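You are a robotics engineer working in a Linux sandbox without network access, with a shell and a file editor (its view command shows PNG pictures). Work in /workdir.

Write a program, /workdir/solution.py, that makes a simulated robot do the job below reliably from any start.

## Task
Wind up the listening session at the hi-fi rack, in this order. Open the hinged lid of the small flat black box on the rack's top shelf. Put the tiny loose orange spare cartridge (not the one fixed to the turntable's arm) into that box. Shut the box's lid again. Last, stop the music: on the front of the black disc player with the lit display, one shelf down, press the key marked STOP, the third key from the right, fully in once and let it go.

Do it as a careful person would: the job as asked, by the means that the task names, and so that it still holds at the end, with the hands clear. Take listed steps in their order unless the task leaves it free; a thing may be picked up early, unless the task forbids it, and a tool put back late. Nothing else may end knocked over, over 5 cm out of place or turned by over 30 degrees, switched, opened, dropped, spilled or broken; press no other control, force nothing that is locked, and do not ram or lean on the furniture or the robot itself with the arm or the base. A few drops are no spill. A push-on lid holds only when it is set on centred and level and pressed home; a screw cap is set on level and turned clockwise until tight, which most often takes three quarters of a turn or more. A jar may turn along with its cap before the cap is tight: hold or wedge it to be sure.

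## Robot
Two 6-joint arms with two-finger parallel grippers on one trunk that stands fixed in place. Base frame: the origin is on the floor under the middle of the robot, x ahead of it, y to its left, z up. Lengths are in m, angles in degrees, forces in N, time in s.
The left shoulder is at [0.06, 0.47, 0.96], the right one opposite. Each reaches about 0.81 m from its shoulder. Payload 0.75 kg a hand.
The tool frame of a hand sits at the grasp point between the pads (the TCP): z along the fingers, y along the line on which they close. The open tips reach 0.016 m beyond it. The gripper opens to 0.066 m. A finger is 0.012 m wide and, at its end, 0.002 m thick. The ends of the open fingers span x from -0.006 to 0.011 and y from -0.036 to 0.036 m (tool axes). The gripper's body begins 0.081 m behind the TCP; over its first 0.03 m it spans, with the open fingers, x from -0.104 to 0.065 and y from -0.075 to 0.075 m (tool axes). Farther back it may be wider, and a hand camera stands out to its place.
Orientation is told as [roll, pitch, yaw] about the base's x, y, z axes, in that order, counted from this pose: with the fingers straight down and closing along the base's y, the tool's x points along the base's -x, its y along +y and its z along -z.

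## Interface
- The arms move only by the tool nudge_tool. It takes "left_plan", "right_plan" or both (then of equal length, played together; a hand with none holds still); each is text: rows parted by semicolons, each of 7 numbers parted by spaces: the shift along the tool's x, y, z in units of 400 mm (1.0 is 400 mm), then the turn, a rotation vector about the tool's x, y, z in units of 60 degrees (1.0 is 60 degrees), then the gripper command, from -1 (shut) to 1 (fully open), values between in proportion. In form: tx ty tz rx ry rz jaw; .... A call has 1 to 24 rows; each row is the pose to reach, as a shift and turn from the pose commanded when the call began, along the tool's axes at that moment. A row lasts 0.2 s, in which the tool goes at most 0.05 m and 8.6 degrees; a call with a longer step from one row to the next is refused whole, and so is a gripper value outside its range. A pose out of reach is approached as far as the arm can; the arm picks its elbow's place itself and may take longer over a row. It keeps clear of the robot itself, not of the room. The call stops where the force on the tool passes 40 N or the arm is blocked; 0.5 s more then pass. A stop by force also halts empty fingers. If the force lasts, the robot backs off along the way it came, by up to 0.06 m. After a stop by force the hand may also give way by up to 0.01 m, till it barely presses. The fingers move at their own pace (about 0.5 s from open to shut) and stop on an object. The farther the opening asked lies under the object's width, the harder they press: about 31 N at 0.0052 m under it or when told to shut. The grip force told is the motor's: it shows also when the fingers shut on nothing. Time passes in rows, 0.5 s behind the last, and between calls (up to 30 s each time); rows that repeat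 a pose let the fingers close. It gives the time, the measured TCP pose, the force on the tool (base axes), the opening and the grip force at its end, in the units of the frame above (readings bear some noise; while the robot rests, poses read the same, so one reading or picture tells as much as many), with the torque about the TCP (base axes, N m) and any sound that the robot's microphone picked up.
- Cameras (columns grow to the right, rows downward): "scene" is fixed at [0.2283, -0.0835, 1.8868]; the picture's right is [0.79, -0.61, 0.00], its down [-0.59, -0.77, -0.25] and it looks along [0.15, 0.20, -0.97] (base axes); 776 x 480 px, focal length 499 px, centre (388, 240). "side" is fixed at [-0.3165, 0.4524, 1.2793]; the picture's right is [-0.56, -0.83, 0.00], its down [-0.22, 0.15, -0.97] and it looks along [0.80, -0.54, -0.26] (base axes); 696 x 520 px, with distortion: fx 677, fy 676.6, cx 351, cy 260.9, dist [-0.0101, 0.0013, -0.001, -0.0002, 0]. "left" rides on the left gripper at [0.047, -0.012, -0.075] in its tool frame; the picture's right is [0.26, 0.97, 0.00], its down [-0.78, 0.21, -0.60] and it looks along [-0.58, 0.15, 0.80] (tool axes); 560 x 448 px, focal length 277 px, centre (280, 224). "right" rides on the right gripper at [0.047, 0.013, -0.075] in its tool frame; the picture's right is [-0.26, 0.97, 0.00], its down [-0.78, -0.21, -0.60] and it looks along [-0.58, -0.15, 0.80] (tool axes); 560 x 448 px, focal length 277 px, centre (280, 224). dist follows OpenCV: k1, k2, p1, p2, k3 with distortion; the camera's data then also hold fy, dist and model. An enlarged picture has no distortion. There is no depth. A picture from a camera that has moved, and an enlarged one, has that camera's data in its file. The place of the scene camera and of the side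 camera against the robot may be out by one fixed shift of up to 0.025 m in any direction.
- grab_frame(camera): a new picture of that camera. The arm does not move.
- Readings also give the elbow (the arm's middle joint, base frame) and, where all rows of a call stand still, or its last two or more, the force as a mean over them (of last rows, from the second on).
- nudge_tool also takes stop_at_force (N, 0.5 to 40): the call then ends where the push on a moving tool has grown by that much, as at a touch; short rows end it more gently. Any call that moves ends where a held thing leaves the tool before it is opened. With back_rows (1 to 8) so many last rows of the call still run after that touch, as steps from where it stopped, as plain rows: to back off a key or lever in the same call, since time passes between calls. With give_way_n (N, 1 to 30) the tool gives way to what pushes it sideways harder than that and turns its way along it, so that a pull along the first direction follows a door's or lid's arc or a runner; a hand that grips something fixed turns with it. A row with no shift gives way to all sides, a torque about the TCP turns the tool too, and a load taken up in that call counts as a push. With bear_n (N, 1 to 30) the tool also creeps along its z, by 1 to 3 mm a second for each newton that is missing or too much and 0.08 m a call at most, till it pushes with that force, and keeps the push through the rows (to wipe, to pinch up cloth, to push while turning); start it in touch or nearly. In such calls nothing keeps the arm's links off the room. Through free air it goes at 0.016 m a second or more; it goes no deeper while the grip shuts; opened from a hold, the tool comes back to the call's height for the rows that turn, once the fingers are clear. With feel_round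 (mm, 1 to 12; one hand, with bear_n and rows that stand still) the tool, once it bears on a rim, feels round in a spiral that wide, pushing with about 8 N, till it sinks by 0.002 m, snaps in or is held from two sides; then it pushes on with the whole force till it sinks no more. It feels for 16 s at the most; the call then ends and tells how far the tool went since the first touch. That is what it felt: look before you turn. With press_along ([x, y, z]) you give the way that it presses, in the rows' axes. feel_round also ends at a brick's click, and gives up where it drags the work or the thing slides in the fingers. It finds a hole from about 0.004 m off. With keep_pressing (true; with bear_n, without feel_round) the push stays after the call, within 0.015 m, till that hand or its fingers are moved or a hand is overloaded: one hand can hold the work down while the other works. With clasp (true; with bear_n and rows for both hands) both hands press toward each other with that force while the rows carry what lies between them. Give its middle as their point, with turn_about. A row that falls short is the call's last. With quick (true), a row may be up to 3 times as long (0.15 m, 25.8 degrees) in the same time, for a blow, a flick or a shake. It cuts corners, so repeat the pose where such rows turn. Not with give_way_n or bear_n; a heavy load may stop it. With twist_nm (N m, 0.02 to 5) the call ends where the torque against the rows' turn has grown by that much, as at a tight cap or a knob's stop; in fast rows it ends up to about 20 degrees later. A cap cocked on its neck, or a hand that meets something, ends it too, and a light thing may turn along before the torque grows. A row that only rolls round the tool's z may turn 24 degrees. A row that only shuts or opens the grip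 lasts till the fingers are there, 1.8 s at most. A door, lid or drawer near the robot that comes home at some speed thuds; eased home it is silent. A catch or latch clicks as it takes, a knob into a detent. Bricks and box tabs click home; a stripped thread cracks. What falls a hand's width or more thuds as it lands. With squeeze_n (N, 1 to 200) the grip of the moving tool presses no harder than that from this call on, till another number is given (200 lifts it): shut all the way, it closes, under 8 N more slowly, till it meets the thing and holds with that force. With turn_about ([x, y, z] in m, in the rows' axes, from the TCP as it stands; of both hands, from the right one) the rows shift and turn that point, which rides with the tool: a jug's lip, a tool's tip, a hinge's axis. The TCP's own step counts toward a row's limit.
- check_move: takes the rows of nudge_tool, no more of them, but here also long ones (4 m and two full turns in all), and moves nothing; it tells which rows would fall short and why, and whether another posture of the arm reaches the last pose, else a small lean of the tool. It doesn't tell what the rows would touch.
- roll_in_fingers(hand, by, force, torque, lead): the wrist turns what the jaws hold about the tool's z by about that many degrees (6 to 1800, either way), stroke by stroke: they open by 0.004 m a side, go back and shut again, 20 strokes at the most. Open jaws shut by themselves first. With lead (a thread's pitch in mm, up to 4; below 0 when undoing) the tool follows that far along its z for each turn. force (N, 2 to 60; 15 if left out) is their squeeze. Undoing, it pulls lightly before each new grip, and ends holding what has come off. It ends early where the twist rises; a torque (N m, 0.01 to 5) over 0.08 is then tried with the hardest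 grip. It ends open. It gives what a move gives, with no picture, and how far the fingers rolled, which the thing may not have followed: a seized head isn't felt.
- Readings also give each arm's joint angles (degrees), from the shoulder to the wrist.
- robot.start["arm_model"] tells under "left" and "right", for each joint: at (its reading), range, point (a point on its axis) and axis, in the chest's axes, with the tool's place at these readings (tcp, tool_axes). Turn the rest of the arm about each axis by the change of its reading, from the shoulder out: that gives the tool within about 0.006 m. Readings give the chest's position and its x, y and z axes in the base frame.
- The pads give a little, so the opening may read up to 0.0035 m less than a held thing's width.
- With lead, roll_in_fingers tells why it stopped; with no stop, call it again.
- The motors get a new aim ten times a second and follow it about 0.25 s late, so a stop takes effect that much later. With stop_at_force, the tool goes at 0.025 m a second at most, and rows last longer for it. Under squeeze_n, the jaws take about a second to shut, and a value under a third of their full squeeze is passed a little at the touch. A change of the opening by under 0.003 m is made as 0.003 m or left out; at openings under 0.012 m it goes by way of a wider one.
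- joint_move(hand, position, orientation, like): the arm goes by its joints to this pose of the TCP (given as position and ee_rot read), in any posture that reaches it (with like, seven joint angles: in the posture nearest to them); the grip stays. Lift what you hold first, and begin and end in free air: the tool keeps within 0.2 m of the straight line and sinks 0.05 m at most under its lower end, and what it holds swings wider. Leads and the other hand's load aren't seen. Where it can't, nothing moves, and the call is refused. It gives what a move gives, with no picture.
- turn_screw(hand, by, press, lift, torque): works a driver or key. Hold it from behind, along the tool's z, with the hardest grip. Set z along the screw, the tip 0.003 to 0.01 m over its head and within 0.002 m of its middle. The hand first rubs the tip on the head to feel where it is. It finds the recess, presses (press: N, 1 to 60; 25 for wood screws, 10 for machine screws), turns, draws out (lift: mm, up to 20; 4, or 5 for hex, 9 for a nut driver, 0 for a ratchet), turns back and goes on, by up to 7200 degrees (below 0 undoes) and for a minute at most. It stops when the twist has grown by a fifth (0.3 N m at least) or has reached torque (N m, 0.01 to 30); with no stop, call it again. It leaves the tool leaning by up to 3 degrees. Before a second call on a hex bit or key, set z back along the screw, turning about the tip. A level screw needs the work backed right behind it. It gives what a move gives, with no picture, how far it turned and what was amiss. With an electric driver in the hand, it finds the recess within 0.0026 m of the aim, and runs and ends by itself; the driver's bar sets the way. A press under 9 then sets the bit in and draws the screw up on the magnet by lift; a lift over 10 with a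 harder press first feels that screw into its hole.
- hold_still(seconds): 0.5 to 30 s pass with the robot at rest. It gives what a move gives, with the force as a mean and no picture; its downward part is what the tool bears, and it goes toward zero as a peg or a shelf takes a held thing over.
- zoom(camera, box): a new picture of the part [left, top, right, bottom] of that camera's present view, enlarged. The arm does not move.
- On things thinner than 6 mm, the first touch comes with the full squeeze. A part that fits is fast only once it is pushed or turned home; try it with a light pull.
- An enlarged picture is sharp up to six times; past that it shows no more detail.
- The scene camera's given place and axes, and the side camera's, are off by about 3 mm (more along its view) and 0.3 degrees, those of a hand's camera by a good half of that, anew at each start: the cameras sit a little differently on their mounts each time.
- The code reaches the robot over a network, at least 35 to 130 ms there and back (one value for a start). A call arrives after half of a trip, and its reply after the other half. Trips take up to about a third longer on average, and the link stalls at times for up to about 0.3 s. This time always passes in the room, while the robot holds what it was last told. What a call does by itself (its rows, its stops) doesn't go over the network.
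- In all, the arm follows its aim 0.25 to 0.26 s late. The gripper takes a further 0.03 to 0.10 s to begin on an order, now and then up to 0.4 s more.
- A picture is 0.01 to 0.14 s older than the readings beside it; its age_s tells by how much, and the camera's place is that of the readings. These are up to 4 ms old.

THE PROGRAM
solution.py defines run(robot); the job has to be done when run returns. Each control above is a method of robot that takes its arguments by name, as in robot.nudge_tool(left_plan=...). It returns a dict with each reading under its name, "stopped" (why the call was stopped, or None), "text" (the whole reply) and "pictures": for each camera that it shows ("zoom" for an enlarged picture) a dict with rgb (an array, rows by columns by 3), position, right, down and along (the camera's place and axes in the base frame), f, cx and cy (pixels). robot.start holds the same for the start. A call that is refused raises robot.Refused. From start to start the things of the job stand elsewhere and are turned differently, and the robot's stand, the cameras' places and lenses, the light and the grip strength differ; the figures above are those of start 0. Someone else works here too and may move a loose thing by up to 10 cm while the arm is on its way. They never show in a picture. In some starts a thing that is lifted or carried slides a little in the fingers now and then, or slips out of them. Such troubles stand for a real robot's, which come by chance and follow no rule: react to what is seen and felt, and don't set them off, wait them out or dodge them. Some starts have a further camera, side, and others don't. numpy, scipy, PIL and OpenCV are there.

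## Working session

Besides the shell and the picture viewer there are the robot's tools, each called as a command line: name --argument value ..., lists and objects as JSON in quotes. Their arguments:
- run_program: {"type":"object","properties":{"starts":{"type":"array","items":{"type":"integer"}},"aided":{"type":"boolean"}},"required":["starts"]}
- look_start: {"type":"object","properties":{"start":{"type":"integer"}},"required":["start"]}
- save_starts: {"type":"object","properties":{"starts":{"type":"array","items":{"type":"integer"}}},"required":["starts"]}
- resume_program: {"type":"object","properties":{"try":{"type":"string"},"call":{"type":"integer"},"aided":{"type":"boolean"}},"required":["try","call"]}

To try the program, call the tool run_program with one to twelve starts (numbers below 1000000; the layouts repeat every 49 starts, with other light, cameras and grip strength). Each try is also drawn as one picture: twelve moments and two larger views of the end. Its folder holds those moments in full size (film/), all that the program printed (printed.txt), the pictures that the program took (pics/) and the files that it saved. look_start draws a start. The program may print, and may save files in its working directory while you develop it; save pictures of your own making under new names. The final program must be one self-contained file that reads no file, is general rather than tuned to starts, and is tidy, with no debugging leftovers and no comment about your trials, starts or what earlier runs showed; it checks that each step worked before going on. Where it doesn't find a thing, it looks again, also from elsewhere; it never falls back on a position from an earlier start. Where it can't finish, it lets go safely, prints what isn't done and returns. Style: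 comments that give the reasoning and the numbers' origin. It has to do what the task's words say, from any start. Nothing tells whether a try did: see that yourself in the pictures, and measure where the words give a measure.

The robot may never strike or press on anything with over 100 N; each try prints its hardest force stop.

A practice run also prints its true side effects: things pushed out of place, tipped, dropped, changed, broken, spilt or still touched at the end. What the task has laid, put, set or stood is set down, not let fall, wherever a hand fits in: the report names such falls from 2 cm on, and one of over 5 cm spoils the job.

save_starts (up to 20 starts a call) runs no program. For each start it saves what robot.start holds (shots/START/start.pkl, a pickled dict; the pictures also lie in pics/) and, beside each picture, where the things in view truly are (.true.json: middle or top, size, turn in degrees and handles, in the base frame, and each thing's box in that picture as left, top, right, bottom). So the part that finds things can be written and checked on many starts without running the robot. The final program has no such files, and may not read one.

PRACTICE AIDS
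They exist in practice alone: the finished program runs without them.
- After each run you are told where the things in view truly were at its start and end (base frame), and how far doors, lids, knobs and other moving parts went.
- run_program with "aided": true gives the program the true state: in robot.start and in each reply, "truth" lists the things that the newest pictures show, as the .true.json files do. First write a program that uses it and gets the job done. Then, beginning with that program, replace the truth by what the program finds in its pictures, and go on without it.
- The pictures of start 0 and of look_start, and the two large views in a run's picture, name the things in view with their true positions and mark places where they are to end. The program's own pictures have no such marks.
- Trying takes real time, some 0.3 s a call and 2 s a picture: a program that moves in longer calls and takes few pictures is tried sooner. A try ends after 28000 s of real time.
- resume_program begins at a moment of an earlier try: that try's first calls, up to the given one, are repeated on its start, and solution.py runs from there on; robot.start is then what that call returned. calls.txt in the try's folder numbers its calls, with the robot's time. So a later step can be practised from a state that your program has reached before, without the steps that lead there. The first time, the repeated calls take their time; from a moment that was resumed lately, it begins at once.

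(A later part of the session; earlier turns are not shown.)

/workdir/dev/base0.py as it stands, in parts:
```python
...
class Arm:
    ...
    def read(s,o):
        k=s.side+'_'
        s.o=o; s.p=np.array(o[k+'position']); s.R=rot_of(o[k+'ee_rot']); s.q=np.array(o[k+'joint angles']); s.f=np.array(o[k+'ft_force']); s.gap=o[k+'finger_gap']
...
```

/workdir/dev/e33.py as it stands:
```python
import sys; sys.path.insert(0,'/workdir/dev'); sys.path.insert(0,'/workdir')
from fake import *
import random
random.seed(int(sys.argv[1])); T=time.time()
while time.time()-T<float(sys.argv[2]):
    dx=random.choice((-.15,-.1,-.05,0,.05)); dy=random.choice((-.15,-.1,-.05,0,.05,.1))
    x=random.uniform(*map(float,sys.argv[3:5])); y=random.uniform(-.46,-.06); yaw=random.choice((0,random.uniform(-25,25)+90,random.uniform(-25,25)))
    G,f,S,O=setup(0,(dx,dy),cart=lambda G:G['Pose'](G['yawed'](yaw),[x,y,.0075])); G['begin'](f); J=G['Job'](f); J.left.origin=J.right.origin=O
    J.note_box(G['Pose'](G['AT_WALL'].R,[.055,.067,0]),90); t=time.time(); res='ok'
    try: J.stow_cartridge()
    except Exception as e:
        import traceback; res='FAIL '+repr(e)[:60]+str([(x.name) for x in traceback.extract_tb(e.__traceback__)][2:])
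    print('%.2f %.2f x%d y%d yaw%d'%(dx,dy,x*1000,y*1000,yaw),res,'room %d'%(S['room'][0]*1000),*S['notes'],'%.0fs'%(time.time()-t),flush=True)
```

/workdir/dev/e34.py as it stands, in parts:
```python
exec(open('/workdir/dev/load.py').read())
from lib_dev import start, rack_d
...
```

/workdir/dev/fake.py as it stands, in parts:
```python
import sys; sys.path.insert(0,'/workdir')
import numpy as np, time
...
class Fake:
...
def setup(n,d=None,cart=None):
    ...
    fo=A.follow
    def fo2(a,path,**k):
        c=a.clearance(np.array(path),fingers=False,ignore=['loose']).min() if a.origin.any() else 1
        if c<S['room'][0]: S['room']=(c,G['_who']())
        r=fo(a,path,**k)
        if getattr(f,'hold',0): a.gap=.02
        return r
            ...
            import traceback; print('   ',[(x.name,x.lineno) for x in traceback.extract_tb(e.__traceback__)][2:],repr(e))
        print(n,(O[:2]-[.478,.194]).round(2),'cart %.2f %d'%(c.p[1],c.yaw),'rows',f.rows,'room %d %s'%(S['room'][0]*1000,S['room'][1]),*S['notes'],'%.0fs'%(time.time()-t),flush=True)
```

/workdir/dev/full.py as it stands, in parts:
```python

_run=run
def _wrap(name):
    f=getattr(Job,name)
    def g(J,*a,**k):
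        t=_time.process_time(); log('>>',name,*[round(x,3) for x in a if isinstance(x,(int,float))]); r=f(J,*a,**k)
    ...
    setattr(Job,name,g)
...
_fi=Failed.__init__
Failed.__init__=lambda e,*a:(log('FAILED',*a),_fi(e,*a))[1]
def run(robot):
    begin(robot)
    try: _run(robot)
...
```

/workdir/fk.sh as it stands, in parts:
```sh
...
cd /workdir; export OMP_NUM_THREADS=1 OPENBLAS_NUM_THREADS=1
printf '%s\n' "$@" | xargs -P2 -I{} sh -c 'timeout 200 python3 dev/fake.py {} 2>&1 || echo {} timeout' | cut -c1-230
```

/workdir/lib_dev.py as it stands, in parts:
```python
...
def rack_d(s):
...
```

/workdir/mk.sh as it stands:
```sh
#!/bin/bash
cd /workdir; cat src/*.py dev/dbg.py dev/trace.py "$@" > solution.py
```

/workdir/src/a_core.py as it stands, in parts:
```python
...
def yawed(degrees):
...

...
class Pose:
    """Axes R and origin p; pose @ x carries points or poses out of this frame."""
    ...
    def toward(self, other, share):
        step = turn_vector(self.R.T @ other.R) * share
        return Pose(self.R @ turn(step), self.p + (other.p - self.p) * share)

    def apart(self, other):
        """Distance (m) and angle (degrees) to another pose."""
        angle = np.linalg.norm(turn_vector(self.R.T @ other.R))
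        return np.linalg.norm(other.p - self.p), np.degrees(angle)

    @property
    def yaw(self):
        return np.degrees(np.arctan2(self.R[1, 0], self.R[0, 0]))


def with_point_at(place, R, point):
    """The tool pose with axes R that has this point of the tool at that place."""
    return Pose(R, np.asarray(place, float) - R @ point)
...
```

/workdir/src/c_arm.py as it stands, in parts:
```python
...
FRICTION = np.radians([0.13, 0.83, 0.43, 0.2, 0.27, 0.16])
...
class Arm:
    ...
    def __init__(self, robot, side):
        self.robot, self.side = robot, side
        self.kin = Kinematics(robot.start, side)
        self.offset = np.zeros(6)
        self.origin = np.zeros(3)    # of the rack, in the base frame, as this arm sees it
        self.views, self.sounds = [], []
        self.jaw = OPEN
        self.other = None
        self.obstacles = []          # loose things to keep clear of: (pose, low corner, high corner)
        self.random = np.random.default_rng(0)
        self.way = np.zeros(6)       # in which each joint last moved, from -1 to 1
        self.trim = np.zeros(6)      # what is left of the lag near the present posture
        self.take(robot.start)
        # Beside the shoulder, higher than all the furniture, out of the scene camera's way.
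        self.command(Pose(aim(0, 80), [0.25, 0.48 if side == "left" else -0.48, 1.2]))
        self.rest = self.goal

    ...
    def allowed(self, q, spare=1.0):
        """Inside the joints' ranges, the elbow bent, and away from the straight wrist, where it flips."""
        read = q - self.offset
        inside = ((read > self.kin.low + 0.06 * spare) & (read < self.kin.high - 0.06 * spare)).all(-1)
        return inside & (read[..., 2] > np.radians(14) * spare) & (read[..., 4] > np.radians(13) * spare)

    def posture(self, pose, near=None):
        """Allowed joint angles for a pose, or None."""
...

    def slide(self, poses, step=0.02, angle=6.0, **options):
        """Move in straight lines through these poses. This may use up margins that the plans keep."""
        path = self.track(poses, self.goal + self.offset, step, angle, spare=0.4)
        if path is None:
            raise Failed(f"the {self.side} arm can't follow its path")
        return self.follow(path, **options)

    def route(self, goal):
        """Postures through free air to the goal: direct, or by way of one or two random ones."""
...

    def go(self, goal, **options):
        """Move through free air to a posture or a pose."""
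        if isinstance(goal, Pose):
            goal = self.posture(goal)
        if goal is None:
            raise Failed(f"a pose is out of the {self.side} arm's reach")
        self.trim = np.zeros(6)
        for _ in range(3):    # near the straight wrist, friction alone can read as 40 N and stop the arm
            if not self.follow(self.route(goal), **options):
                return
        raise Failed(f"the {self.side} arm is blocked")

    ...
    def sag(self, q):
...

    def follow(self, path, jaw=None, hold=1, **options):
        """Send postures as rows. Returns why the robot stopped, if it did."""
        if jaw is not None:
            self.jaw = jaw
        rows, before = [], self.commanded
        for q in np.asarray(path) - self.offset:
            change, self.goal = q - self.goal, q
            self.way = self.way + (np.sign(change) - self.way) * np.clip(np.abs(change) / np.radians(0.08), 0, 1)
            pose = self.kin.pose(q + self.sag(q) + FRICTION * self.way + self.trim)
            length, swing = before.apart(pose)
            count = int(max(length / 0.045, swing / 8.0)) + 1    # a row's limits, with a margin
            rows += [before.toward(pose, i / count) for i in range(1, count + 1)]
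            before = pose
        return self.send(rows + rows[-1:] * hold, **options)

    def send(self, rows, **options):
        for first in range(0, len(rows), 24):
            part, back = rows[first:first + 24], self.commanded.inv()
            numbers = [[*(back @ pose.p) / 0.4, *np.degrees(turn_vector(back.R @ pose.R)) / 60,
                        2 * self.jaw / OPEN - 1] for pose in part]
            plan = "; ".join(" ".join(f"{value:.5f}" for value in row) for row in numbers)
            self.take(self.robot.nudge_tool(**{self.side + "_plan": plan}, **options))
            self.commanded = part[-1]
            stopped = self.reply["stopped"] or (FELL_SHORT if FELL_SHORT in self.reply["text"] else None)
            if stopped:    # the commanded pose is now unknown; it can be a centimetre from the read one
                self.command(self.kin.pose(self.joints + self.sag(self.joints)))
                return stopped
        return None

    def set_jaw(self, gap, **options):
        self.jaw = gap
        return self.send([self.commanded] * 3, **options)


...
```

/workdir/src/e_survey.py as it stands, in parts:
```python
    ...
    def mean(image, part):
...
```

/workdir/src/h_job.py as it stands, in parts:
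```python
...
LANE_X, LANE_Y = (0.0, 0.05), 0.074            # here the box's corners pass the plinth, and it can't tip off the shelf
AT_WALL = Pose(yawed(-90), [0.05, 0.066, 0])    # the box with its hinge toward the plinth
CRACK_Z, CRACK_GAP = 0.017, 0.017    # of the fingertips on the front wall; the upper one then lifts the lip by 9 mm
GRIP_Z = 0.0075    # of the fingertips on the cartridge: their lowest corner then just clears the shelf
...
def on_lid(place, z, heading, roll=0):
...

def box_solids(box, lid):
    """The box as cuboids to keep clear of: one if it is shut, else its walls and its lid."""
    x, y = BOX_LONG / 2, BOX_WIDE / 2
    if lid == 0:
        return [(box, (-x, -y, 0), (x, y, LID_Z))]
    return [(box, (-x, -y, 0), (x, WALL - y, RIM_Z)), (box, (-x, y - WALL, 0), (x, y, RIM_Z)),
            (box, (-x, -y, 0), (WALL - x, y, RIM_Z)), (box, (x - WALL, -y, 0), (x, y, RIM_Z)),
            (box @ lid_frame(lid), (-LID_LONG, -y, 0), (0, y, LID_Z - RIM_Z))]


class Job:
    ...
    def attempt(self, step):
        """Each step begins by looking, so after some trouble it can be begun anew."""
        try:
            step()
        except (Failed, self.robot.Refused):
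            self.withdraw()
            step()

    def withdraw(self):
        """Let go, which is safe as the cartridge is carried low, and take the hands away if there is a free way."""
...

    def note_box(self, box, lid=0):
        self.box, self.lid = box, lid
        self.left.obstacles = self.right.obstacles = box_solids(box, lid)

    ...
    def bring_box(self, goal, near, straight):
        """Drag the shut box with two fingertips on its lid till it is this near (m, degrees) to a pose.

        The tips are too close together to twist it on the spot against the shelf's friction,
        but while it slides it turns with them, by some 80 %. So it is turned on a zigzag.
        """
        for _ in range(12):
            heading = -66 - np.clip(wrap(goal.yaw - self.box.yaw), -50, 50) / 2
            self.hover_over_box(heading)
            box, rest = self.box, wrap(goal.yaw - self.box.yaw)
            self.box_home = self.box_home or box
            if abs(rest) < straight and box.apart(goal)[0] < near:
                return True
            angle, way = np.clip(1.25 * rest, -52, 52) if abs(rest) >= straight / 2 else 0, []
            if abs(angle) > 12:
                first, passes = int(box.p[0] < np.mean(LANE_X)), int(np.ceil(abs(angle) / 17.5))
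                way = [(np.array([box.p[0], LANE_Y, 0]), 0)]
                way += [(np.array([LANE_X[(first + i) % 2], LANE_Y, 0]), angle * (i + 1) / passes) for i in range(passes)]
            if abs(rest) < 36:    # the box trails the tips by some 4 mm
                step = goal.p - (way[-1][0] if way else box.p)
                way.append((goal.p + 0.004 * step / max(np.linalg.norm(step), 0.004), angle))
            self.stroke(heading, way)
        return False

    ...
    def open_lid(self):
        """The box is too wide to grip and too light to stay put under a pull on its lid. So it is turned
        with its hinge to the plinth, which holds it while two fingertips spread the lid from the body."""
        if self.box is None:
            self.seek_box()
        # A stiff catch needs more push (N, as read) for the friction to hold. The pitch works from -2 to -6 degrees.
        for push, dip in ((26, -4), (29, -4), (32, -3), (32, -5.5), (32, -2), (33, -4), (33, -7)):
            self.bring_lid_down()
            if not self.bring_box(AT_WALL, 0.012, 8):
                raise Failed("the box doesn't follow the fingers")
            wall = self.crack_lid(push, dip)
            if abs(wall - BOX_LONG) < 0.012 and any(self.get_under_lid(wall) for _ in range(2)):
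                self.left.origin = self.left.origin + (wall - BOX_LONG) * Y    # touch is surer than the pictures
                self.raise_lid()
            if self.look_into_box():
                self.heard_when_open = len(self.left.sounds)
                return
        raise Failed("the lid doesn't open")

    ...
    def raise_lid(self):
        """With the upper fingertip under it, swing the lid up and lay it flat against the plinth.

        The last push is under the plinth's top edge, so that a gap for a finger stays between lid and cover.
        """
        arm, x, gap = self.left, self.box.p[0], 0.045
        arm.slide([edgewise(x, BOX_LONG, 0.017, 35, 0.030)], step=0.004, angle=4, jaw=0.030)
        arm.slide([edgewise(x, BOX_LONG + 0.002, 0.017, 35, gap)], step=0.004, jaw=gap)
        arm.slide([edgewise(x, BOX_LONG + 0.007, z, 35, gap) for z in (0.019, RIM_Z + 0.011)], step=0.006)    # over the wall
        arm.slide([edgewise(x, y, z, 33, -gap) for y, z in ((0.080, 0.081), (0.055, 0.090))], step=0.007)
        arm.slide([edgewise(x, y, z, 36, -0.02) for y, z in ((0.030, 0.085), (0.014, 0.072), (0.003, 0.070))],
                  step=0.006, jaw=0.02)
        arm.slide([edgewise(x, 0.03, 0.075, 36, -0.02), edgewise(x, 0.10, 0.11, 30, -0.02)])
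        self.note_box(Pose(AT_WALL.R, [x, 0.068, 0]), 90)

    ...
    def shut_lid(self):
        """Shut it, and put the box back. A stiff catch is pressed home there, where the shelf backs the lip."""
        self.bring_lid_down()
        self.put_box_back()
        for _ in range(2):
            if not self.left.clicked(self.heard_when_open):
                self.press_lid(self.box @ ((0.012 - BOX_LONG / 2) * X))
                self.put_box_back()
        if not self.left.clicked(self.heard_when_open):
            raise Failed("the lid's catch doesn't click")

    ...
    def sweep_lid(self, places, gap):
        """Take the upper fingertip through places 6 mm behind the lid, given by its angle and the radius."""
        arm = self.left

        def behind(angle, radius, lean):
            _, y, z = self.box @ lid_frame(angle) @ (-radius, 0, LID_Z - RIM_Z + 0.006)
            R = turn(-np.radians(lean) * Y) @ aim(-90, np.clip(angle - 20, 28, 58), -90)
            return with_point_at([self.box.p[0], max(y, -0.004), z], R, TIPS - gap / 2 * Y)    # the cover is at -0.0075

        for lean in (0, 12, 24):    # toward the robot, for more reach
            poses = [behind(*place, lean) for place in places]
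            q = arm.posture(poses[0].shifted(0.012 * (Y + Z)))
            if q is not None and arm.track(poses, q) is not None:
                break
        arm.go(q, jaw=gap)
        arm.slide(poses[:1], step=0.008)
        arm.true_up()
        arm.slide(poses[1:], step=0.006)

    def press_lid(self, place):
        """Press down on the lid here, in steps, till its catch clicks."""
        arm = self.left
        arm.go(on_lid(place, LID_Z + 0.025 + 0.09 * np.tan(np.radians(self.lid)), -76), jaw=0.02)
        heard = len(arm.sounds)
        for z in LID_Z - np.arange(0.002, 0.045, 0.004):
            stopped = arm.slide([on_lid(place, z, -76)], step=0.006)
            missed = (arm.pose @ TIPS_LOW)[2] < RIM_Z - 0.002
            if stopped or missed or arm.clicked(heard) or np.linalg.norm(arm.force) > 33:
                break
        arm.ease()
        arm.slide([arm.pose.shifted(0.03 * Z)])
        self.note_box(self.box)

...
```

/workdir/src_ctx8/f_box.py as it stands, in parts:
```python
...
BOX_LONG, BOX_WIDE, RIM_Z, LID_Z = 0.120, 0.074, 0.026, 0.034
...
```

```bash
cd /workdir; python3 - <<'E'
p='src/c_arm.py'; s=open(p).read()
s=s.replace("(read[..., 2] > np.radians(14) * spare)","(read[..., 2] > np.radians(25) * spare)")
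s=s.replace('''        for _ in range(3):    # near the straight wrist, friction alone can read as 40 N and stop the arm
''','''        for _ in range(2):
''')
old=s[s.index("    def follow(self"):s.index("    def send(self")]
new='''    def follow(self, path, jaw=None):
        """Move through these postures. Returns why the robot stopped, if it did.

        With the elbow or the wrist nearly straight, the joints' friction alone can read as 40 N
        and stop the arm. It then goes on from where it is.
        """
        if jaw is not None:
            self.jaw = jaw
        for _ in range(3):
            stopped = self.send(self.rows_for(path))
            straight = self.joints[2] < np.radians(35) or self.joints[4] < np.radians(20)
            if not (stopped and "force" in stopped and straight):
                break
            path = path[np.abs(path - self.q).max(1).argmin():]
        return stopped

    def rows_for(self, path):
        """The poses to command, so that the lagging joints come through these postures."""
        rows, before = [], self.commanded
        for q in path - self.offset:
            change, self.goal = q - self.goal, q
            self.way = self.way + (np.sign(change) - self.way) * np.clip(np.abs(change) / np.radians(0.08), 0, 1)
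            pose = self.kin.pose(q + self.sag(q) + FRICTION * self.way + self.trim)
            length, swing = before.apart(pose)
            count = int(max(length / 0.045, swing / 8.0)) + 1    # a row's limits, with a margin
            rows += [before.toward(pose, i / count) for i in range(1, count + 1)]
            before = pose
        return rows + rows[-1:]

'''
s=s.replace(old,new)
s=s.replace("def send(self, rows, **options):","def send(self, rows):").replace('''plan}, **options))''','''plan}))''')
s=s.replace('''    def set_jaw(self, gap, **options):
        self.jaw = gap
        return self.send([self.commanded] * 3, **options)''','''    def set_jaw(self, gap):
        self.jaw = gap
        self.send([self.commanded] * 3)''')
s=s.replace("def slide(self, poses, step=0.02, angle=6.0, **options):","def slide(self, poses, step=0.02, angle=6.0, jaw=None):").replace("return self.follow(path, **options)","return self.follow(path, jaw)")
s=s.replace("def go(self, goal, **options):","def go(self, goal, jaw=None):").replace("self.follow(self.route(goal), **options)","self.follow(self.route(goal), jaw)")
open(p,'w').write(s)
p='dev/fake.py'; s=open(p).read()
s=s.replace("def fo2(a,path,**k):","def fo2(a,path,*ar,**k):").replace("r=fo(a,path,**k)","r=fo(a,path,*ar,**k)")
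open(p,'w').write(s)
E
grep -n "options\|hold=" src/*.py
cat > dev/e36.py <<'E'
import sys; sys.path.insert(0,'/workdir/dev'); sys.path.insert(0,'/workdir')
from fake import *
for a in sys.argv[1:]:
    n,dx,dy=map(float,a.split(',')); t=time.time(); G,f,S,O=setup(int(n),(dx,dy)); c=S['cart']; G['print']=lambda *a,**k:print(*a,**k) if k else S['notes'].append(a[0][:90])
    try: G['run'](f)
    except Exception as e:
        import traceback; print('   ',[(x.name,x.lineno) for x in traceback.extract_tb(e.__traceback__)][2:],repr(e))
    print(a,'cart %.2f %d'%(c.p[1],c.yaw),'rows',f.rows,'room %d %s'%(S['room'][0]*1000,S['room'][1]),*S['notes'],'%.0fs'%(time.time()-t),flush=True)
E
./mk.sh dev/full.py; export OMP_NUM_THREADS=1 OPENBLAS_NUM_THREADS=1; printf '%s\n' 27,.05,0 29,.05,-.05 27,.05,-.1 27,.05,-.15 29,.05,.1 27,0,-.15 27,.1,0 29,.1,-.05 27,.1,.05 27,-.05,-.2 7,-.15,-.15 7,-.15,.15 7,-.2,0 8,0,.15| xargs -P2 -I{} sh -c 'timeout 200 python3 dev/e36.py {} 2>&1 || echo {} timeout' | cut -c1-250
```

```text
src/h_job.py:679:    options = [(abs(miss) + 0.7 * abs(dip - 45) + 0.1 * abs(side + miss), side + miss, dip)
src/h_job.py:682:    for _, heading, dip in sorted(options):
27,.05,0 cart -0.27 0 rows 1105 room 16 stroke:1021 l h-7 d36 ->y0.08 h-20 Done. 7s
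29,.05,-.05 cart -0.37 78 rows 1284 room 10 stroke:1021 r h-11 d45 ->y-0.16 h-15 l h-15 d45 ->y0.08 h-19 Done. 9s
27,.05,-.15 cart -0.27 0 rows 823 room 16 stroke:1021 r h0 d45 ->y-0.12 h0 l h-8 d36 ->y0.08 h-20 Stopped, as a pose is out of the left arm's reach. Not done: shut the lid and put the box  5s
27,.05,-.1 cart -0.27 0 rows 1239 room 16 stroke:1021 r h0 d45 ->y-0.14 h0 l h0 d36 ->y0.08 h-19 Done. 10s
29,.05,.1 cart -0.37 78 rows 1133 room 10 stroke:1021 l h-12 d36 ->y0.08 h-19 Done. 6s
27,.1,0 cart -0.27 0 rows 526 room 16 stroke:1021 Stopped, as a pose is out of the left arm's reach. Not done: open the lid; put the cartrid 2s
29,.1,-.05 cart -0.37 78 rows 257 room 46 hover_over_b:980 Stopped, as the left arm can't follow its path. Not done: open the lid; put the cartridge  2s
27,.1,.05 cart -0.27 0 rows 540 room 16 stroke:1021 Stopped, as a pose is out of the left arm's reach. Not done: open the lid; put the cartrid 2s
27,0,-.15 cart -0.27 0 rows 1265 room 16 stroke:1021 r h0 d45 ->y-0.14 h0 l h-8 d36 ->y0.08 h-20 Done. 11s
27,-.05,-.2 cart -0.27 0 rows 1275 room 16 stroke:1021 r h0 d45 ->y-0.11 h0 l h-8 d36 ->y0.08 h-20 Done. 12s
7,-.15,-.15 cart -0.27 0 rows 1273 room -1 thread:1349 r h0 d45 ->y-0.14 h0 l h0 d45 ->y0.08 h-20 Done. 15s
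7,-.15,.15 cart -0.27 0 rows 1076 room -1 thread:1349 l h0 d45 ->y0.08 h-19 Done. 12s
8,0,.15 cart -0.35 69 rows 1125 room 10 stroke:1021 l h-21 d45 ->y0.08 h-20 Done. 7s
7,-.2,0 cart -0.27 0 rows 957 room 16 stroke:1021 l h0 d45 ->y0.08 h-19 Stopped, as the STOP key is out of reach. Not done: press STOP. 19s
```

```bash
cd /workdir; python3 - <<'E'
from lib_dev import *
import collections
D=collections.defaultdict(list)
for n in range(30): D[tuple((rack_d(n).round(2)+0).tolist())].append(n)
for k in sorted(D): print(k,D[k])
for n in range(49,69): print(n,rack_d(n).round(2),rack_d(n-49).round(2),end=' | ')
E
```

```text
(-0.15, -0.05) [18, 21]
(-0.15, 0.05) [5]
(-0.1, -0.1) [2, 7]
(-0.1, 0.1) [20]
(-0.05, -0.15) [24]
(-0.05, -0.05) [9, 13, 23]
(-0.05, 0.0) [19]
(-0.05, 0.05) [26]
(0.0, -0.05) [1, 4, 28]
(0.0, 0.0) [0, 8, 10, 11, 12, 14]
(0.0, 0.05) [3, 15, 17]
(0.05, -0.05) [25, 29]
(0.05, 0.0) [22, 27]
(0.05, 0.05) [6, 16]
49 [0. 0.] [0. 0.] | 50 [ 0.   -0.05] [ 0.   -0.05] | 51 [-0.1 -0.1] [-0.1 -0.1] | 52 [0.   0.05] [0.   0.05] | 53 [ 0.   -0.05] [ 0.   -0.05] | 54 [-0.15  0.05] [-0.15  0.05] | 55 [0.05 0.05] [0.05 0.05] | 56 [-0.1 -0.1] [-0.1 -0.1] | 57 [0. 0.] [0. 0.] | 58 [-0.05 -0.05] [-0.05 -0.05] | 59 [0. 0.] [0. 0.] | 60 [0. 0.] [0. 0.] | 61 [0. 0.] [0. 0.] | 62 [-0.05 -0.05] [-0.05 -0.05] | 63 [0. 0.] [0. 0.] | 64 [0.   0.05] [0.   0.05] | 65 [0.05 0.05] [0.05 0.05] | 66 [0.   0.05] [0.   0.05] | 67 [-0.15 -0.05] [-0.15 -0.05] | 68 [-0.05  0.  ] [-0.05  0.  ] | 
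```

```bash
cd /workdir; python3 - <<'E'
p='src/c_arm.py'; s=open(p).read()
s=s.replace("(read[..., 2] > np.radians(25) * spare)","(read[..., 2] > self.bend * spare)")
s=s.replace("""        self.other = None
""","""        self.other = None
        self.bend = np.radians(25)   # least bend of the elbow; any straighter, the force reads some 30 N off
""")
open(p,'w').write(s)
p='src/h_job.py'; s=open(p).read()
s=s.replace('''        """Each step begins by looking, so after some trouble it can be begun anew."""
        try:
            step()
        except (Failed, self.robot.Refused):
            self.withdraw()
''','''        """Each step begins by looking, so after trouble it can be begun anew, with the arms free to stretch."""
        try:
            step()
        except (Failed, self.robot.Refused):
            self.withdraw()
            self.left.bend = self.right.bend = np.radians(12)
''')
s=s.replace("for lean in (0, 12, 24):","for lean in (0, 12, 24, 36):")
open(p,'w').write(s)
E
./mk.sh dev/full.py; export OMP_NUM_THREADS=1 OPENBLAS_NUM_THREADS=1; printf '%s\n' 27,.05,-.15 27,.1,0 29,.1,-.05 27,.1,.05 27,.1,.1 27,.075,0 | xargs -P2 -I{} sh -c 'timeout 200 python3 dev/e36.py {} 2>&1 || echo {} timeout' | cut -c1-250
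sed -i 's/Failed.__init__=lambda e,\*a:(log(.FAILED.,\*a)/Failed.__init__=lambda e,*a:(log("FAILED",*a,_who())/' dev/full.py; ./mk.sh dev/full.py; for a in 27,.05,-.15 27,.1,0 27,.1,.05; do python3 dev/e36.py $a >/dev/null; grep FAILED /tmp/trace.txt; done
```

```text
27,.1,0 cart -0.27 0 rows 526 room 16 stroke:1023 Stopped, as a pose is out of the left arm's reach. Not done: open the lid; put the cartrid 2s
29,.1,-.05 cart -0.37 78 rows 257 room 46 hover_over_b:982 Stopped, as the left arm can't follow its path. Not done: open the lid; put the cartridge  1s
27,.05,-.15 cart -0.27 0 rows 823 room 16 stroke:1023 r h0 d45 ->y-0.12 h0 l h-8 d36 ->y0.08 h-20 Stopped, as a pose is out of the left arm's reach. Not done: shut the lid and put the box  5s
27,.1,.05 cart -0.27 0 rows 540 room 16 stroke:1023 Stopped, as a pose is out of the left arm's reach. Not done: open the lid; put the cartrid 2s
27,.1,.1 cart -0.27 0 rows 506 room 16 stroke:1023 Stopped, as a pose is out of the left arm's reach. Not done: open the lid; put the cartrid 2s
27,.075,0 cart -0.27 0 rows 1110 room 10 carry:1316 l h-8 d27 ->y0.08 h-20 Done. 7s
FAILED a pose is out of the left arm's reach press_lid:1189
FAILED a pose is out of the left arm's reach press_lid:1189
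FAILED a pose is out of the left arm's reach press_lid:1189
FAILED a pose is out of the left arm's reach crack_lid:1065
FAILED a pose is out of the left arm's reach crack_lid:1065
FAILED the left arm can't follow its path stroke:1026
FAILED a pose is out of the left arm's reach crack_lid:1065
FAILED a pose is out of the left arm's reach crack_lid:1065
```

```bash
cd /workdir; python3 - <<'E'
p='src/h_job.py'; s=open(p).read()
s=s.replace('''    def note_box(self, box, lid=0):
''','''    @property
    def lane(self):
        """The ends of the box's lane in x. They come nearer where the far one would be out of reach (base x 0.59)."""
        return np.array(LANE_X) - np.clip(self.left.origin[0] + LANE_X[1] - 0.59, 0, 0.025)

    def note_box(self, box, lid=0):
''')
s=s.replace("int(box.p[0] < np.mean(LANE_X))","int(box.p[0] < self.lane.mean())").replace("np.array([LANE_X[(first + i) % 2], LANE_Y, 0])","np.array([self.lane[(first + i) % 2], LANE_Y, 0])")
s=s.replace("if not self.bring_box(AT_WALL, 0.012, 8):","if not self.bring_box(at_wall(self.lane[1], 0.066), 0.012, 8):")
s=s.replace("self.note_box(Pose(AT_WALL.R, [x, 0.068, 0]), 90)","self.note_box(at_wall(x, 0.068), 90)")
s=s.replace("AT_WALL = Pose(yawed(-90), [0.05, 0.066, 0])    # the box with its hinge toward the plinth\n","")
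s=s.replace('''def box_solids(box, lid):''','''def at_wall(x, y):
    """The box with its hinge toward the plinth."""
    return Pose(yawed(-90), [x, y, 0])


def box_solids(box, lid):''')
s=s.replace('''        arm.go(on_lid(place, LID_Z + 0.025 + 0.09 * np.tan(np.radians(self.lid)), -76), jaw=0.02)
''','''        high = LID_Z + 0.025 + 0.09 * np.tan(np.radians(self.lid))
        heading = next((h for h in (-76, -60) if arm.posture(on_lid(place, high, h)) is not None), -45)
        arm.go(on_lid(place, high, heading), jaw=0.02)
''').replace("arm.slide([on_lid(place, z, -76)], step=0.006)","arm.slide([on_lid(place, z, heading)], step=0.006)")
open(p,'w').write(s)
E
sed -i "s/G\['Pose'\](G\['AT_WALL'\].R,\[.055,.067,0\])/G['at_wall'](.055,.067)/" dev/e33.py
./mk.sh dev/full.py; export OMP_NUM_THREADS=1 OPENBLAS_NUM_THREADS=1; for a in 27,.05,-.15 27,.1,0 29,.1,-.05 27,.1,.05 27,.1,.1; do python3 dev/e36.py $a; grep FAILED /tmp/trace.txt; done
```

```text
27,.05,-.15 cart -0.27 0 rows 995 room 16 stroke:1032 r h0 d45 ->y-0.12 h0 l h-8 d36 ->y0.08 h-20 Stopped, as the left arm can't follow its path. Not done: shut the lid and put the box bac 7s
FAILED the left arm can't follow its path stroke:1032
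FAILED the left arm can't follow its path stroke:1032
FAILED the left arm can't follow its path stroke:1032
27,.1,0 cart -0.27 0 rows 1064 room 16 stroke:1032 l h-15 d27 ->y0.08 h-19 Done. 6s
29,.1,-.05 cart -0.37 78 rows 1207 room 10 stroke:1032 r h-11 d45 ->y-0.19 h-15 l h-15 d45 ->y0.08 h-19 Done. 9s
27,.1,.05 cart -0.27 0 rows 507 room 16 stroke:1032 Stopped, as a pose is out of the left arm's reach. Not done: open the lid; put the cartrid 2s
FAILED a pose is out of the left arm's reach crack_lid:1074
FAILED a pose is out of the left arm's reach crack_lid:1074
27,.1,.1 cart -0.27 0 rows 474 room 16 stroke:1032 Stopped, as a pose is out of the left arm's reach. Not done: open the lid; put the cartrid 2s
FAILED a pose is out of the left arm's reach crack_lid:1074
FAILED a pose is out of the left arm's reach crack_lid:1074
```

run_program --starts '[27,55,54,51,57,50,67,69]' --aided true

```text
start 27: the program ran to its end; ended at 367 s after 174 calls; force stops 1, the hardest at 40 N; side effects: none; picture: runs/057_start27/film.png
truly, at the start (base frame, m): stylus box lid middle [0.533, 0.257, 0.916], turned to -0.0 degrees (shut 0.0, open 105.0); spare cartridge middle [0.507, -0.08, 0.893], turned -90.0 degrees; stylus box middle [0.532, 0.257, 0.899], turned 101.0 degrees; disc player stop key middle [0.548, -0.158, 0.701], slid to -0.0 (shut 0.0, open 0.002); black turntable start key middle [0.565, -0.211, 0.98], slid to -0.0 (shut 0.0, open 0.002); black turntable speed key middle [0.565, -0.171, 0.98], slid to -0.0 (shut 0.0, open 0.002)
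truly, at the end (base frame, m): stylus box lid middle [0.537, 0.254, 0.916], turned to -0.0 degrees (shut 0.0, open 105.0); spare cartridge middle [0.554, 0.248, 0.899], turned 175.0 degrees; stylus box middle [0.536, 0.254, 0.899], turned 104.0 degrees; disc player stop key middle [0.548, -0.158, 0.701], slid to -0.0 (shut 0.0, open 0.002)
truly, parts that move: stylus box lid turns from 0 (shut) to 105 (open) degrees: -0 at the start, -0 to 90 on the way, -0 at the end; disc player stop key slides from 0 (shut) to 2 (open) mm: -0 at the start, -0 to 2 on the way, -0 at the end; black turntable start key slides from 0 (shut) to 2 (open) mm: -0 at the start, -0 to -0 on the way, -0 at the end; black turntable speed key slides from 0 (shut) to 2 (open) mm: -0 at the start, -0 to -0 on the way, -0 at the end; black turntable platter turns from 0 (shut) to 360 (open) degrees: -0 at the start, -0 to -0 on the way, 0 at the end; turntable lid turns from 0 (shut) to 75 (open) degrees: -0 at the start, -0 to -0 on the way, -0 at the end; disc tray slides from 0 (shut) to 150 (open) mm: 0 at the start, 0 to 0 on the way, 0 at the end; disc player open key slides from 0 (shut) to 2 (open) mm: -0 at the start, -0 to -0 on the way, -0 at the end
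Done.

start 55: the program ran to its end; ended at 374 s after 182 calls; force stops 0; side effects: none; picture: runs/057_start55/film.png
truly, at the start (base frame, m): stylus box lid middle [0.501, 0.306, 0.916], turned to -0.0 degrees (shut 0.0, open 105.0); spare cartridge middle [0.503, -0.066, 0.893], turned 1.0 degrees; stylus box middle [0.502, 0.306, 0.899], turned -77.0 degrees; disc player stop key middle [0.548, -0.108, 0.701], slid to -0.0 (shut 0.0, open 0.002); brass weight middle [0.565, 0.186, 0.986], turned -90.0 degrees; fir cone middle [0.601, -0.728, 0.967], turned -96.0 degrees; black turntable start key middle [0.565, -0.161, 0.98], slid to -0.0 (shut 0.0, open 0.002)
truly, at the end (base frame, m): stylus box lid middle [0.5, 0.305, 0.916], turned to -0.0 degrees (shut 0.0, open 105.0); spare cartridge middle [0.492, 0.304, 0.899], turned 87.0 degrees; stylus box middle [0.501, 0.306, 0.899], turned -75.0 degrees; disc player stop key middle [0.548, -0.108, 0.701], slid to -0.0 (shut 0.0, open 0.002)
truly, parts that move: stylus box lid turns from 0 (shut) to 105 (open) degrees: -0 at the start, -0 to 90 on the way, -0 at the end; disc player stop key slides from 0 (shut) to 2 (open) mm: -0 at the start, -0 to 0.7 on the way, -0 at the end; black turntable start key slides from 0 (shut) to 2 (open) mm: -0 at the start, -0 to -0 on the way, -0 at the end; turntable lid turns from 0 (shut) to 75 (open) degrees: -0 at the start, -0 to -0 on the way, -0 at the end; black turntable platter turns from 0 (shut) to 360 (open) degrees: -0 at the start, -0 to -0 on the way, 0 at the end; black turntable speed key slides from 0 (shut) to 2 (open) mm: -0 at the start, -0 to -0 on the way, -0 at the end; disc tray slides from 0 (shut) to 150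 (open) mm: 0 at the start, 0 to 0 on the way, 0 at the end; disc player open key slides from 0 (shut) to 2 (open) mm: -0 at the start, -0 to -0 on the way, -0 at the end
Done.

start 54: the program ran to its end; ended at 361 s after 169 calls; force stops 0; side effects: none; picture: runs/057_start54/film.png
truly, at the start (base frame, m): stylus box lid middle [0.388, 0.315, 0.916], turned to -0.0 degrees (shut 0.0, open 105.0); spare cartridge middle [0.307, -0.03, 0.893], turned -90.0 degrees; stylus box middle [0.389, 0.315, 0.899], turned -83.0 degrees; disc player stop key middle [0.348, -0.108, 0.701], slid to -0.0 (shut 0.0, open 0.002); brass weight middle [0.365, 0.186, 0.986], turned -90.0 degrees; fir cone middle [0.401, -0.728, 0.967], turned -96.0 degrees; black turntable start key middle [0.365, -0.161, 0.98], slid to -0.0 (shut 0.0, open 0.002); black turntable speed key middle [0.365, -0.121, 0.98], slid to -0.0 (shut 0.0, open 0.002); record middle [0.54, 0.054, 0.995], turned -90.0 degrees; black turntable platter middle [0.54, 0.054, 0.981], turned to -0.0 degrees (shut 0.0, open 360.0); turntable lid middle [0.521, 0.004, 1.028], turned to -0.0 degrees (shut 0.0, open 75.0); fir cone middle [0.349, -0.855, 0.965], turned 76.0 degrees; black turntable cue lever middle [0.582, -0.176, 0.985], turned to -0.0 degrees (shut 0.0, open 50.0)
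truly, at the end (base frame, m): stylus box lid middle [0.394, 0.312, 0.916], turned to -0.0 degrees (shut 0.0, open 105.0); spare cartridge middle [0.385, 0.32, 0.899], turned -11.0 degrees; stylus box middle [0.395, 0.312, 0.899], turned -81.0 degrees; disc player stop key middle [0.348, -0.108, 0.701], slid to -0.0 (shut 0.0, open 0.002); disc player open key middle [0.348, 0.02, 0.701], slid to -0.0 (shut 0.0, open 0.002); disc player play key middle [0.348, -0.03, 0.701], slid to -0.0 (shut 0.0, open 0.002); disc player pause key middle [0.348, -0.07, 0.701], slid to -0.0 (shut 0.0, open 0.002); fir cone middle [0.39, 0.085, 0.791], turned -86.0 degrees; disc player back key middle [0.348, -0.148, 0.701], slid to -0.0 (shut 0.0, open 0.002); disc tray middle [0.441, 0.125, 0.726], slid to 0.0 (shut 0.0, open 0.15); disc player next key middle [0.348, -0.184, 0.701], slid to -0.0 (shut 0.0, open 0.002); disc player middle [0.525, 0.0, 0.698], turned -90.0 degrees; red ornament middle [0.35, -0.249, 0.649], turned -90.0 degrees; black turntable speed key middle [0.365, -0.121, 0.98], slid to -0.0 (shut 0.0, open 0.002); black turntable middle [0.527, 0.004, 0.952], turned -90.0 degrees; black turntable start key middle [0.365, -0.161, 0.98], slid to -0.0 (shut 0.0, open 0.002)
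truly, parts that move: stylus box lid turns from 0 (shut) to 105 (open) degrees: -0 at the start, -0 to 90 on the way, -0 at the end; disc player stop key slides from 0 (shut) to 2 (open) mm: -0 at the start, -0 to 2 on the way, -0 at the end; black turntable start key slides from 0 (shut) to 2 (open) mm: -0 at the start, -0 to -0 on the way, -0 at the end; black turntable speed key slides from 0 (shut) to 2 (open) mm: -0 at the start, -0 to -0 on the way, -0 at the end; black turntable platter turns from 0 (shut) to 360 (open) degrees: -0 at the start, -0 to -0 on the way, 0 at the end; turntable lid turns from 0 (shut) to 75 (open) degrees: -0 at the start, -0 to -0 on the way, -0 at the end; black turntable cue lever turns from 0 (shut) to 50 (open) degrees: -0 at the start, -0 to -0 on the way, -0 at the end; disc player open key slides from 0 (shut) to 2 (open) mm: -0 at the start, -0 to -0 on the way, -0 at the end
Done.

start 51: the program ran to its end; ended at 376 s after 175 calls; force stops 0; side effects: none; picture: runs/057_start51/film.png
truly, at the start (base frame, m): stylus box lid middle [0.392, 0.167, 0.916], turned to -0.0 degrees (shut 0.0, open 105.0); spare cartridge middle [0.357, -0.18, 0.893], turned -90.0 degrees; stylus box middle [0.391, 0.167, 0.899], turned 85.0 degrees; disc player stop key middle [0.398, -0.258, 0.701], slid to -0.0 (shut 0.0, open 0.002); brass weight middle [0.415, 0.036, 0.986], turned -90.0 degrees; black turntable speed key middle [0.415, -0.271, 0.98], slid to -0.0 (shut 0.0, open 0.002); black turntable start key middle [0.415, -0.311, 0.98], slid to -0.0 (shut 0.0, open 0.002); turntable lid middle [0.571, -0.146, 1.028], turned to -0.0 degrees (shut 0.0, open 75.0); record middle [0.59, -0.096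, 0.995], turned -90.0 degrees; black turntable platter middle [0.59, -0.096, 0.981], turned to -0.0 degrees (shut 0.0, open 360.0); black turntable middle [0.577, -0.146, 0.952], turned -90.0 degrees; black turntable cue lever middle [0.632, -0.326, 0.985], turned to -0.0 degrees (shut 0.0, open 50.0)
truly, at the end (base frame, m): stylus box lid middle [0.387, 0.176, 0.916], turned to -0.0 degrees (shut 0.0, open 105.0); spare cartridge middle [0.395, 0.166, 0.899], turned 154.0 degrees; stylus box middle [0.386, 0.176, 0.899], turned 94.0 degrees; disc player stop key middle [0.398, -0.258, 0.701], slid to -0.0 (shut 0.0, open 0.002); black turntable start key middle [0.415, -0.311, 0.98], slid to -0.0 (shut 0.0, open 0.002); black turntable speed key middle [0.415, -0.271, 0.98], slid to -0.0 (shut 0.0, open 0.002)
truly, parts that move: stylus box lid turns from 0 (shut) to 105 (open) degrees: -0 at the start, -0 to 90 on the way, -0 at the end; disc player stop key slides from 0 (shut) to 2 (open) mm: -0 at the start, -0 to 2 on the way, -0 at the end; black turntable speed key slides from 0 (shut) to 2 (open) mm: -0 at the start, -0 to -0 on the way, -0 at the end; black turntable start key slides from 0 (shut) to 2 (open) mm: -0 at the start, -0 to -0 on the way, -0 at the end; turntable lid turns from 0 (shut) to 75 (open) degrees: -0 at the start, -0 to -0 on the way, -0 at the end; black turntable platter turns from 0 (shut) to 360 (open) degrees: -0 at the start, -0 to -0 on the way, 0 at the end; black turntable cue lever turns from 0 (shut) to 50 (open) degrees: -0 at the start, -0 to -0 on the way, -0 at the end; disc player open key slides from 0 (shut) to 2 (open) mm: -0 at the start, -0 to -0 on the way, -0 at the end
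Done.

start 57: the program ran to its end; ended at 365 s after 177 calls; force stops 0; side effects: none; picture: runs/057_start57/film.png
truly, at the start (base frame, m): stylus box lid middle [0.479, 0.245, 0.916], turned to -0.0 degrees (shut 0.0, open 105.0); spare cartridge middle [0.453, -0.16, 0.893], turned -21.0 degrees; stylus box middle [0.48, 0.245, 0.899], turned -90.0 degrees; disc player stop key middle [0.498, -0.158, 0.701], slid to -0.0 (shut 0.0, open 0.002); brass weight middle [0.515, 0.136, 0.986], turned -90.0 degrees; black turntable start key middle [0.515, -0.211, 0.98], slid to -0.0 (shut 0.0, open 0.002); black turntable speed key middle [0.515, -0.171, 0.98], slid to -0.0 (shut 0.0, open 0.002); fir cone middle [0.551, -0.778, 0.967], turned -96.0 degrees
truly, at the end (base frame, m): stylus box lid middle [0.481, 0.24, 0.916], turned to -0.0 degrees (shut 0.0, open 105.0); spare cartridge middle [0.462, 0.238, 0.899], turned 73.0 degrees; stylus box middle [0.482, 0.24, 0.899], turned -88.0 degrees; disc player stop key middle [0.498, -0.158, 0.701], slid to -0.0 (shut 0.0, open 0.002); black turntable start key middle [0.515, -0.211, 0.98], slid to -0.0 (shut 0.0, open 0.002)
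truly, parts that move: stylus box lid turns from 0 (shut) to 105 (open) degrees: -0 at the start, -0 to 90 on the way, -0 at the end; disc player stop key slides from 0 (shut) to 2 (open) mm: -0 at the start, -0 to 2 on the way, -0 at the end; black turntable start key slides from 0 (shut) to 2 (open) mm: -0 at the start, -0 to -0 on the way, -0 at the end; black turntable speed key slides from 0 (shut) to 2 (open) mm: -0 at the start, -0 to -0 on the way, -0 at the end; turntable lid turns from 0 (shut) to 75 (open) degrees: -0 at the start, -0 to -0 on the way, -0 at the end; black turntable platter turns from 0 (shut) to 360 (open) degrees: -0 at the start, -0 to -0 on the way, 0 at the end; disc player open key slides from 0 (shut) to 2 (open) mm: -0 at the start, -0 to -0 on the way, -0 at the end; disc tray slides from 0 (shut) to 150 (open) mm: 0 at the start, 0 to 0 on the way, 0 at the end
Done.

start 50: the program ran to its end; ended at 404 s after 187 calls; force stops 0; side effects: none; picture: runs/057_start50/film.png
truly, at the start (base frame, m): stylus box lid middle [0.537, 0.215, 0.916], turned to -0.0 degrees (shut 0.0, open 105.0); spare cartridge middle [0.449, -0.179, 0.893], turned 111.0 degrees; stylus box middle [0.538, 0.215, 0.899], turned -85.0 degrees; disc player stop key middle [0.498, -0.208, 0.701], slid to -0.0 (shut 0.0, open 0.002); brass weight middle [0.515, 0.086, 0.986], turned -90.0 degrees; black turntable start key middle [0.515, -0.261, 0.98], slid to -0.0 (shut 0.0, open 0.002); black turntable speed key middle [0.515, -0.221, 0.98], slid to -0.0 (shut 0.0, open 0.002)
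truly, at the end (base frame, m): stylus box lid middle [0.543, 0.21, 0.916], turned to -0.0 degrees (shut 0.0, open 105.0); spare cartridge middle [0.53, 0.215, 0.899], turned 168.0 degrees; stylus box middle [0.544, 0.21, 0.899], turned -82.0 degrees; disc player stop key middle [0.498, -0.208, 0.701], slid to -0.0 (shut 0.0, open 0.002); black turntable start key middle [0.515, -0.261, 0.98], slid to -0.0 (shut 0.0, open 0.002); black turntable speed key middle [0.515, -0.221, 0.98], slid to -0.0 (shut 0.0, open 0.002)
truly, parts that move: stylus box lid turns from 0 (shut) to 105 (open) degrees: -0 at the start, -0 to 90 on the way, -0 at the end; disc player stop key slides from 0 (shut) to 2 (open) mm: -0 at the start, -0 to 2 on the way, -0 at the end; black turntable start key slides from 0 (shut) to 2 (open) mm: -0 at the start, -0 to -0 on the way, -0 at the end; black turntable speed key slides from 0 (shut) to 2 (open) mm: -0 at the start, -0 to -0 on the way, -0 at the end; turntable lid turns from 0 (shut) to 75 (open) degrees: -0 at the start, -0 to -0 on the way, -0 at the end; black turntable platter turns from 0 (shut) to 360 (open) degrees: -0 at the start, -0 to -0 on the way, 0 at the end; disc tray slides from 0 (shut) to 150 (open) mm: 0 at the start, 0 to 0 on the way, 0 at the end; disc player open key slides from 0 (shut) to 2 (open) mm: -0 at the start, -0 to -0 on the way, -0 at the end
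Done.

start 67: the program ran to its end; ended at 356 s after 166 calls; force stops 0; side effects: none; picture: runs/057_start67/film.png
truly, at the start (base frame, m): stylus box lid middle [0.329, 0.195, 0.916], turned to -0.0 degrees (shut 0.0, open 105.0); spare cartridge middle [0.304, -0.178, 0.893], turned -159.0 degrees; stylus box middle [0.33, 0.195, 0.899], turned -90.0 degrees; disc player stop key middle [0.348, -0.208, 0.701], slid to -0.0 (shut 0.0, open 0.002); brass weight middle [0.365, 0.086, 0.986], turned -90.0 degrees; black turntable start key middle [0.365, -0.261, 0.98], slid to -0.0 (shut 0.0, open 0.002); black turntable speed key middle [0.365, -0.221, 0.98], slid to -0.0 (shut 0.0, open 0.002); black turntable cue lever middle [0.582, -0.276, 0.985], turned to -0.0 degrees (shut 0.0, open 50.0); record middle [0.54, -0.046, 0.995], turned -90.0 degrees; black turntable platter middle [0.54, -0.046, 0.981], turned to -0.0 degrees (shut 0.0, open 360.0); fir cone middle [0.401, -0.828, 0.967], turned -96.0 degrees; turntable lid middle [0.521, -0.096, 1.028], turned to -0.0 degrees (shut 0.0, open 75.0); black turntable arm tube middle [0.636, -0.246, 1.022], turned to -0.1 degrees (shut 0.0, open 14.0); fir cone middle [0.39, -0.015, 0.791], turned -86.0 degrees; black turntable tonearm middle [0.643, -0.246, 1.016], turned to -0.0 degrees (shut 0.0, open 51.0)
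truly, at the end (base frame, m): stylus box lid middle [0.335, 0.189, 0.916], turned to -0.0 degrees (shut 0.0, open 105.0); spare cartridge middle [0.319, 0.191, 0.899], turned -26.0 degrees; stylus box middle [0.336, 0.189, 0.899], turned -87.0 degrees; disc player stop key middle [0.348, -0.208, 0.701], slid to -0.0 (shut 0.0, open 0.002); disc player open key middle [0.348, -0.08, 0.701], slid to -0.0 (shut 0.0, open 0.002); disc player play key middle [0.348, -0.13, 0.701], slid to -0.0 (shut 0.0, open 0.002); disc player pause key middle [0.348, -0.17, 0.701], slid to -0.0 (shut 0.0, open 0.002); fir cone middle [0.39, -0.015, 0.791], turned -86.0 degrees; fir cone middle [0.4, -0.19, 0.789], turned -88.0 degrees; fir cone middle [0.445, -0.088, 0.79], turned -93.0 degrees; disc tray middle [0.441, 0.025, 0.726], slid to 0.0 (shut 0.0, open 0.15); disc player power key middle [0.348, 0.085, 0.675], slid to -0.0 (shut 0.0, open 0.002); disc player middle [0.525, -0.1, 0.698], turned -90.0 degrees; black turntable speed key middle [0.365, -0.221, 0.98], slid to -0.0 (shut 0.0, open 0.002); black turntable middle [0.527, -0.096, 0.952], turned -90.0 degrees; audio converter middle [0.475, -0.102, 0.439], turned -90.0 degrees
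truly, parts that move: stylus box lid turns from 0 (shut) to 105 (open) degrees: -0 at the start, -0 to 90 on the way, -0 at the end; disc player stop key slides from 0 (shut) to 2 (open) mm: -0 at the start, -0 to 2 on the way, -0 at the end; black turntable start key slides from 0 (shut) to 2 (open) mm: -0 at the start, -0 to -0 on the way, -0 at the end; black turntable speed key slides from 0 (shut) to 2 (open) mm: -0 at the start, -0 to -0 on the way, -0 at the end; black turntable cue lever turns from 0 (shut) to 50 (open) degrees: -0 at the start, -0 to -0 on the way, -0 at the end; black turntable platter turns from 0 (shut) to 360 (open) degrees: -0 at the start, -0 to -0 on the way, 0 at the end; turntable lid turns from 0 (shut) to 75 (open) degrees: -0 at the start, -0 to -0 on the way, -0 at the end; black turntable arm tube turns from 0 (shut) to 14 (open) degrees: -0.1 at the start, -0.1 to -0.1 on the way, -0.1 at the end
Done.

start 69: the program ran to its end; ended at 492 s after 212 calls; force stops 0; side effects: none; picture: runs/057_start69/film.png
truly, at the start (base frame, m): stylus box lid middle [0.432, 0.35, 0.916], turned to -0.0 degrees (shut 0.0, open 105.0); spare cartridge middle [0.354, -0.031, 0.893], turned -168.0 degrees; stylus box middle [0.431, 0.35, 0.899], turned 83.0 degrees; disc player stop key middle [0.398, -0.058, 0.701], slid to -0.0 (shut 0.0, open 0.002); brass weight middle [0.415, 0.236, 0.986], turned -90.0 degrees; fir cone middle [0.451, -0.678, 0.967], turned -96.0 degrees; fir cone middle [0.399, -0.805, 0.965], turned 76.0 degrees; black turntable start key middle [0.415, -0.111, 0.98], slid to -0.0 (shut 0.0, open 0.002); record middle [0.59, 0.104, 0.995], turned -90.0 degrees
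truly, at the end (base frame, m): stylus box lid middle [0.435, 0.346, 0.916], turned to -0.0 degrees (shut 0.0, open 105.0); spare cartridge middle [0.445, 0.339, 0.899], turned 69.0 degrees; stylus box middle [0.434, 0.347, 0.899], turned 87.0 degrees; disc player stop key middle [0.398, -0.058, 0.701], slid to -0.0 (shut 0.0, open 0.002); fir cone middle [0.451, -0.678, 0.967], turned -96.0 degrees; brass weight middle [0.415, 0.236, 0.986], turned -90.0 degrees; fir cone middle [0.399, -0.805, 0.965], turned 76.0 degrees
truly, parts that move: stylus box lid turns from 0 (shut) to 105 (open) degrees: -0 at the start, -0 to 90.8 on the way, -0 at the end; disc player stop key slides from 0 (shut) to 2 (open) mm: -0 at the start, -0 to 2 on the way, -0 at the end; black turntable start key slides from 0 (shut) to 2 (open) mm: -0 at the start, -0 to -0 on the way, -0 at the end; turntable lid turns from 0 (shut) to 75 (open) degrees: -0 at the start, -0 to -0 on the way, -0 at the end; black turntable platter turns from 0 (shut) to 360 (open) degrees: -0 at the start, -0 to -0 on the way, 0 at the end; black turntable speed key slides from 0 (shut) to 2 (open) mm: -0 at the start, -0 to -0 on the way, -0 at the end; disc tray slides from 0 (shut) to 150 (open) mm: 0 at the start, 0 to 0 on the way, 0 at the end; disc player open key slides from 0 (shut) to 2 (open) mm: -0 at the start, -0 to -0 on the way, -0 at the end
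Done.
```

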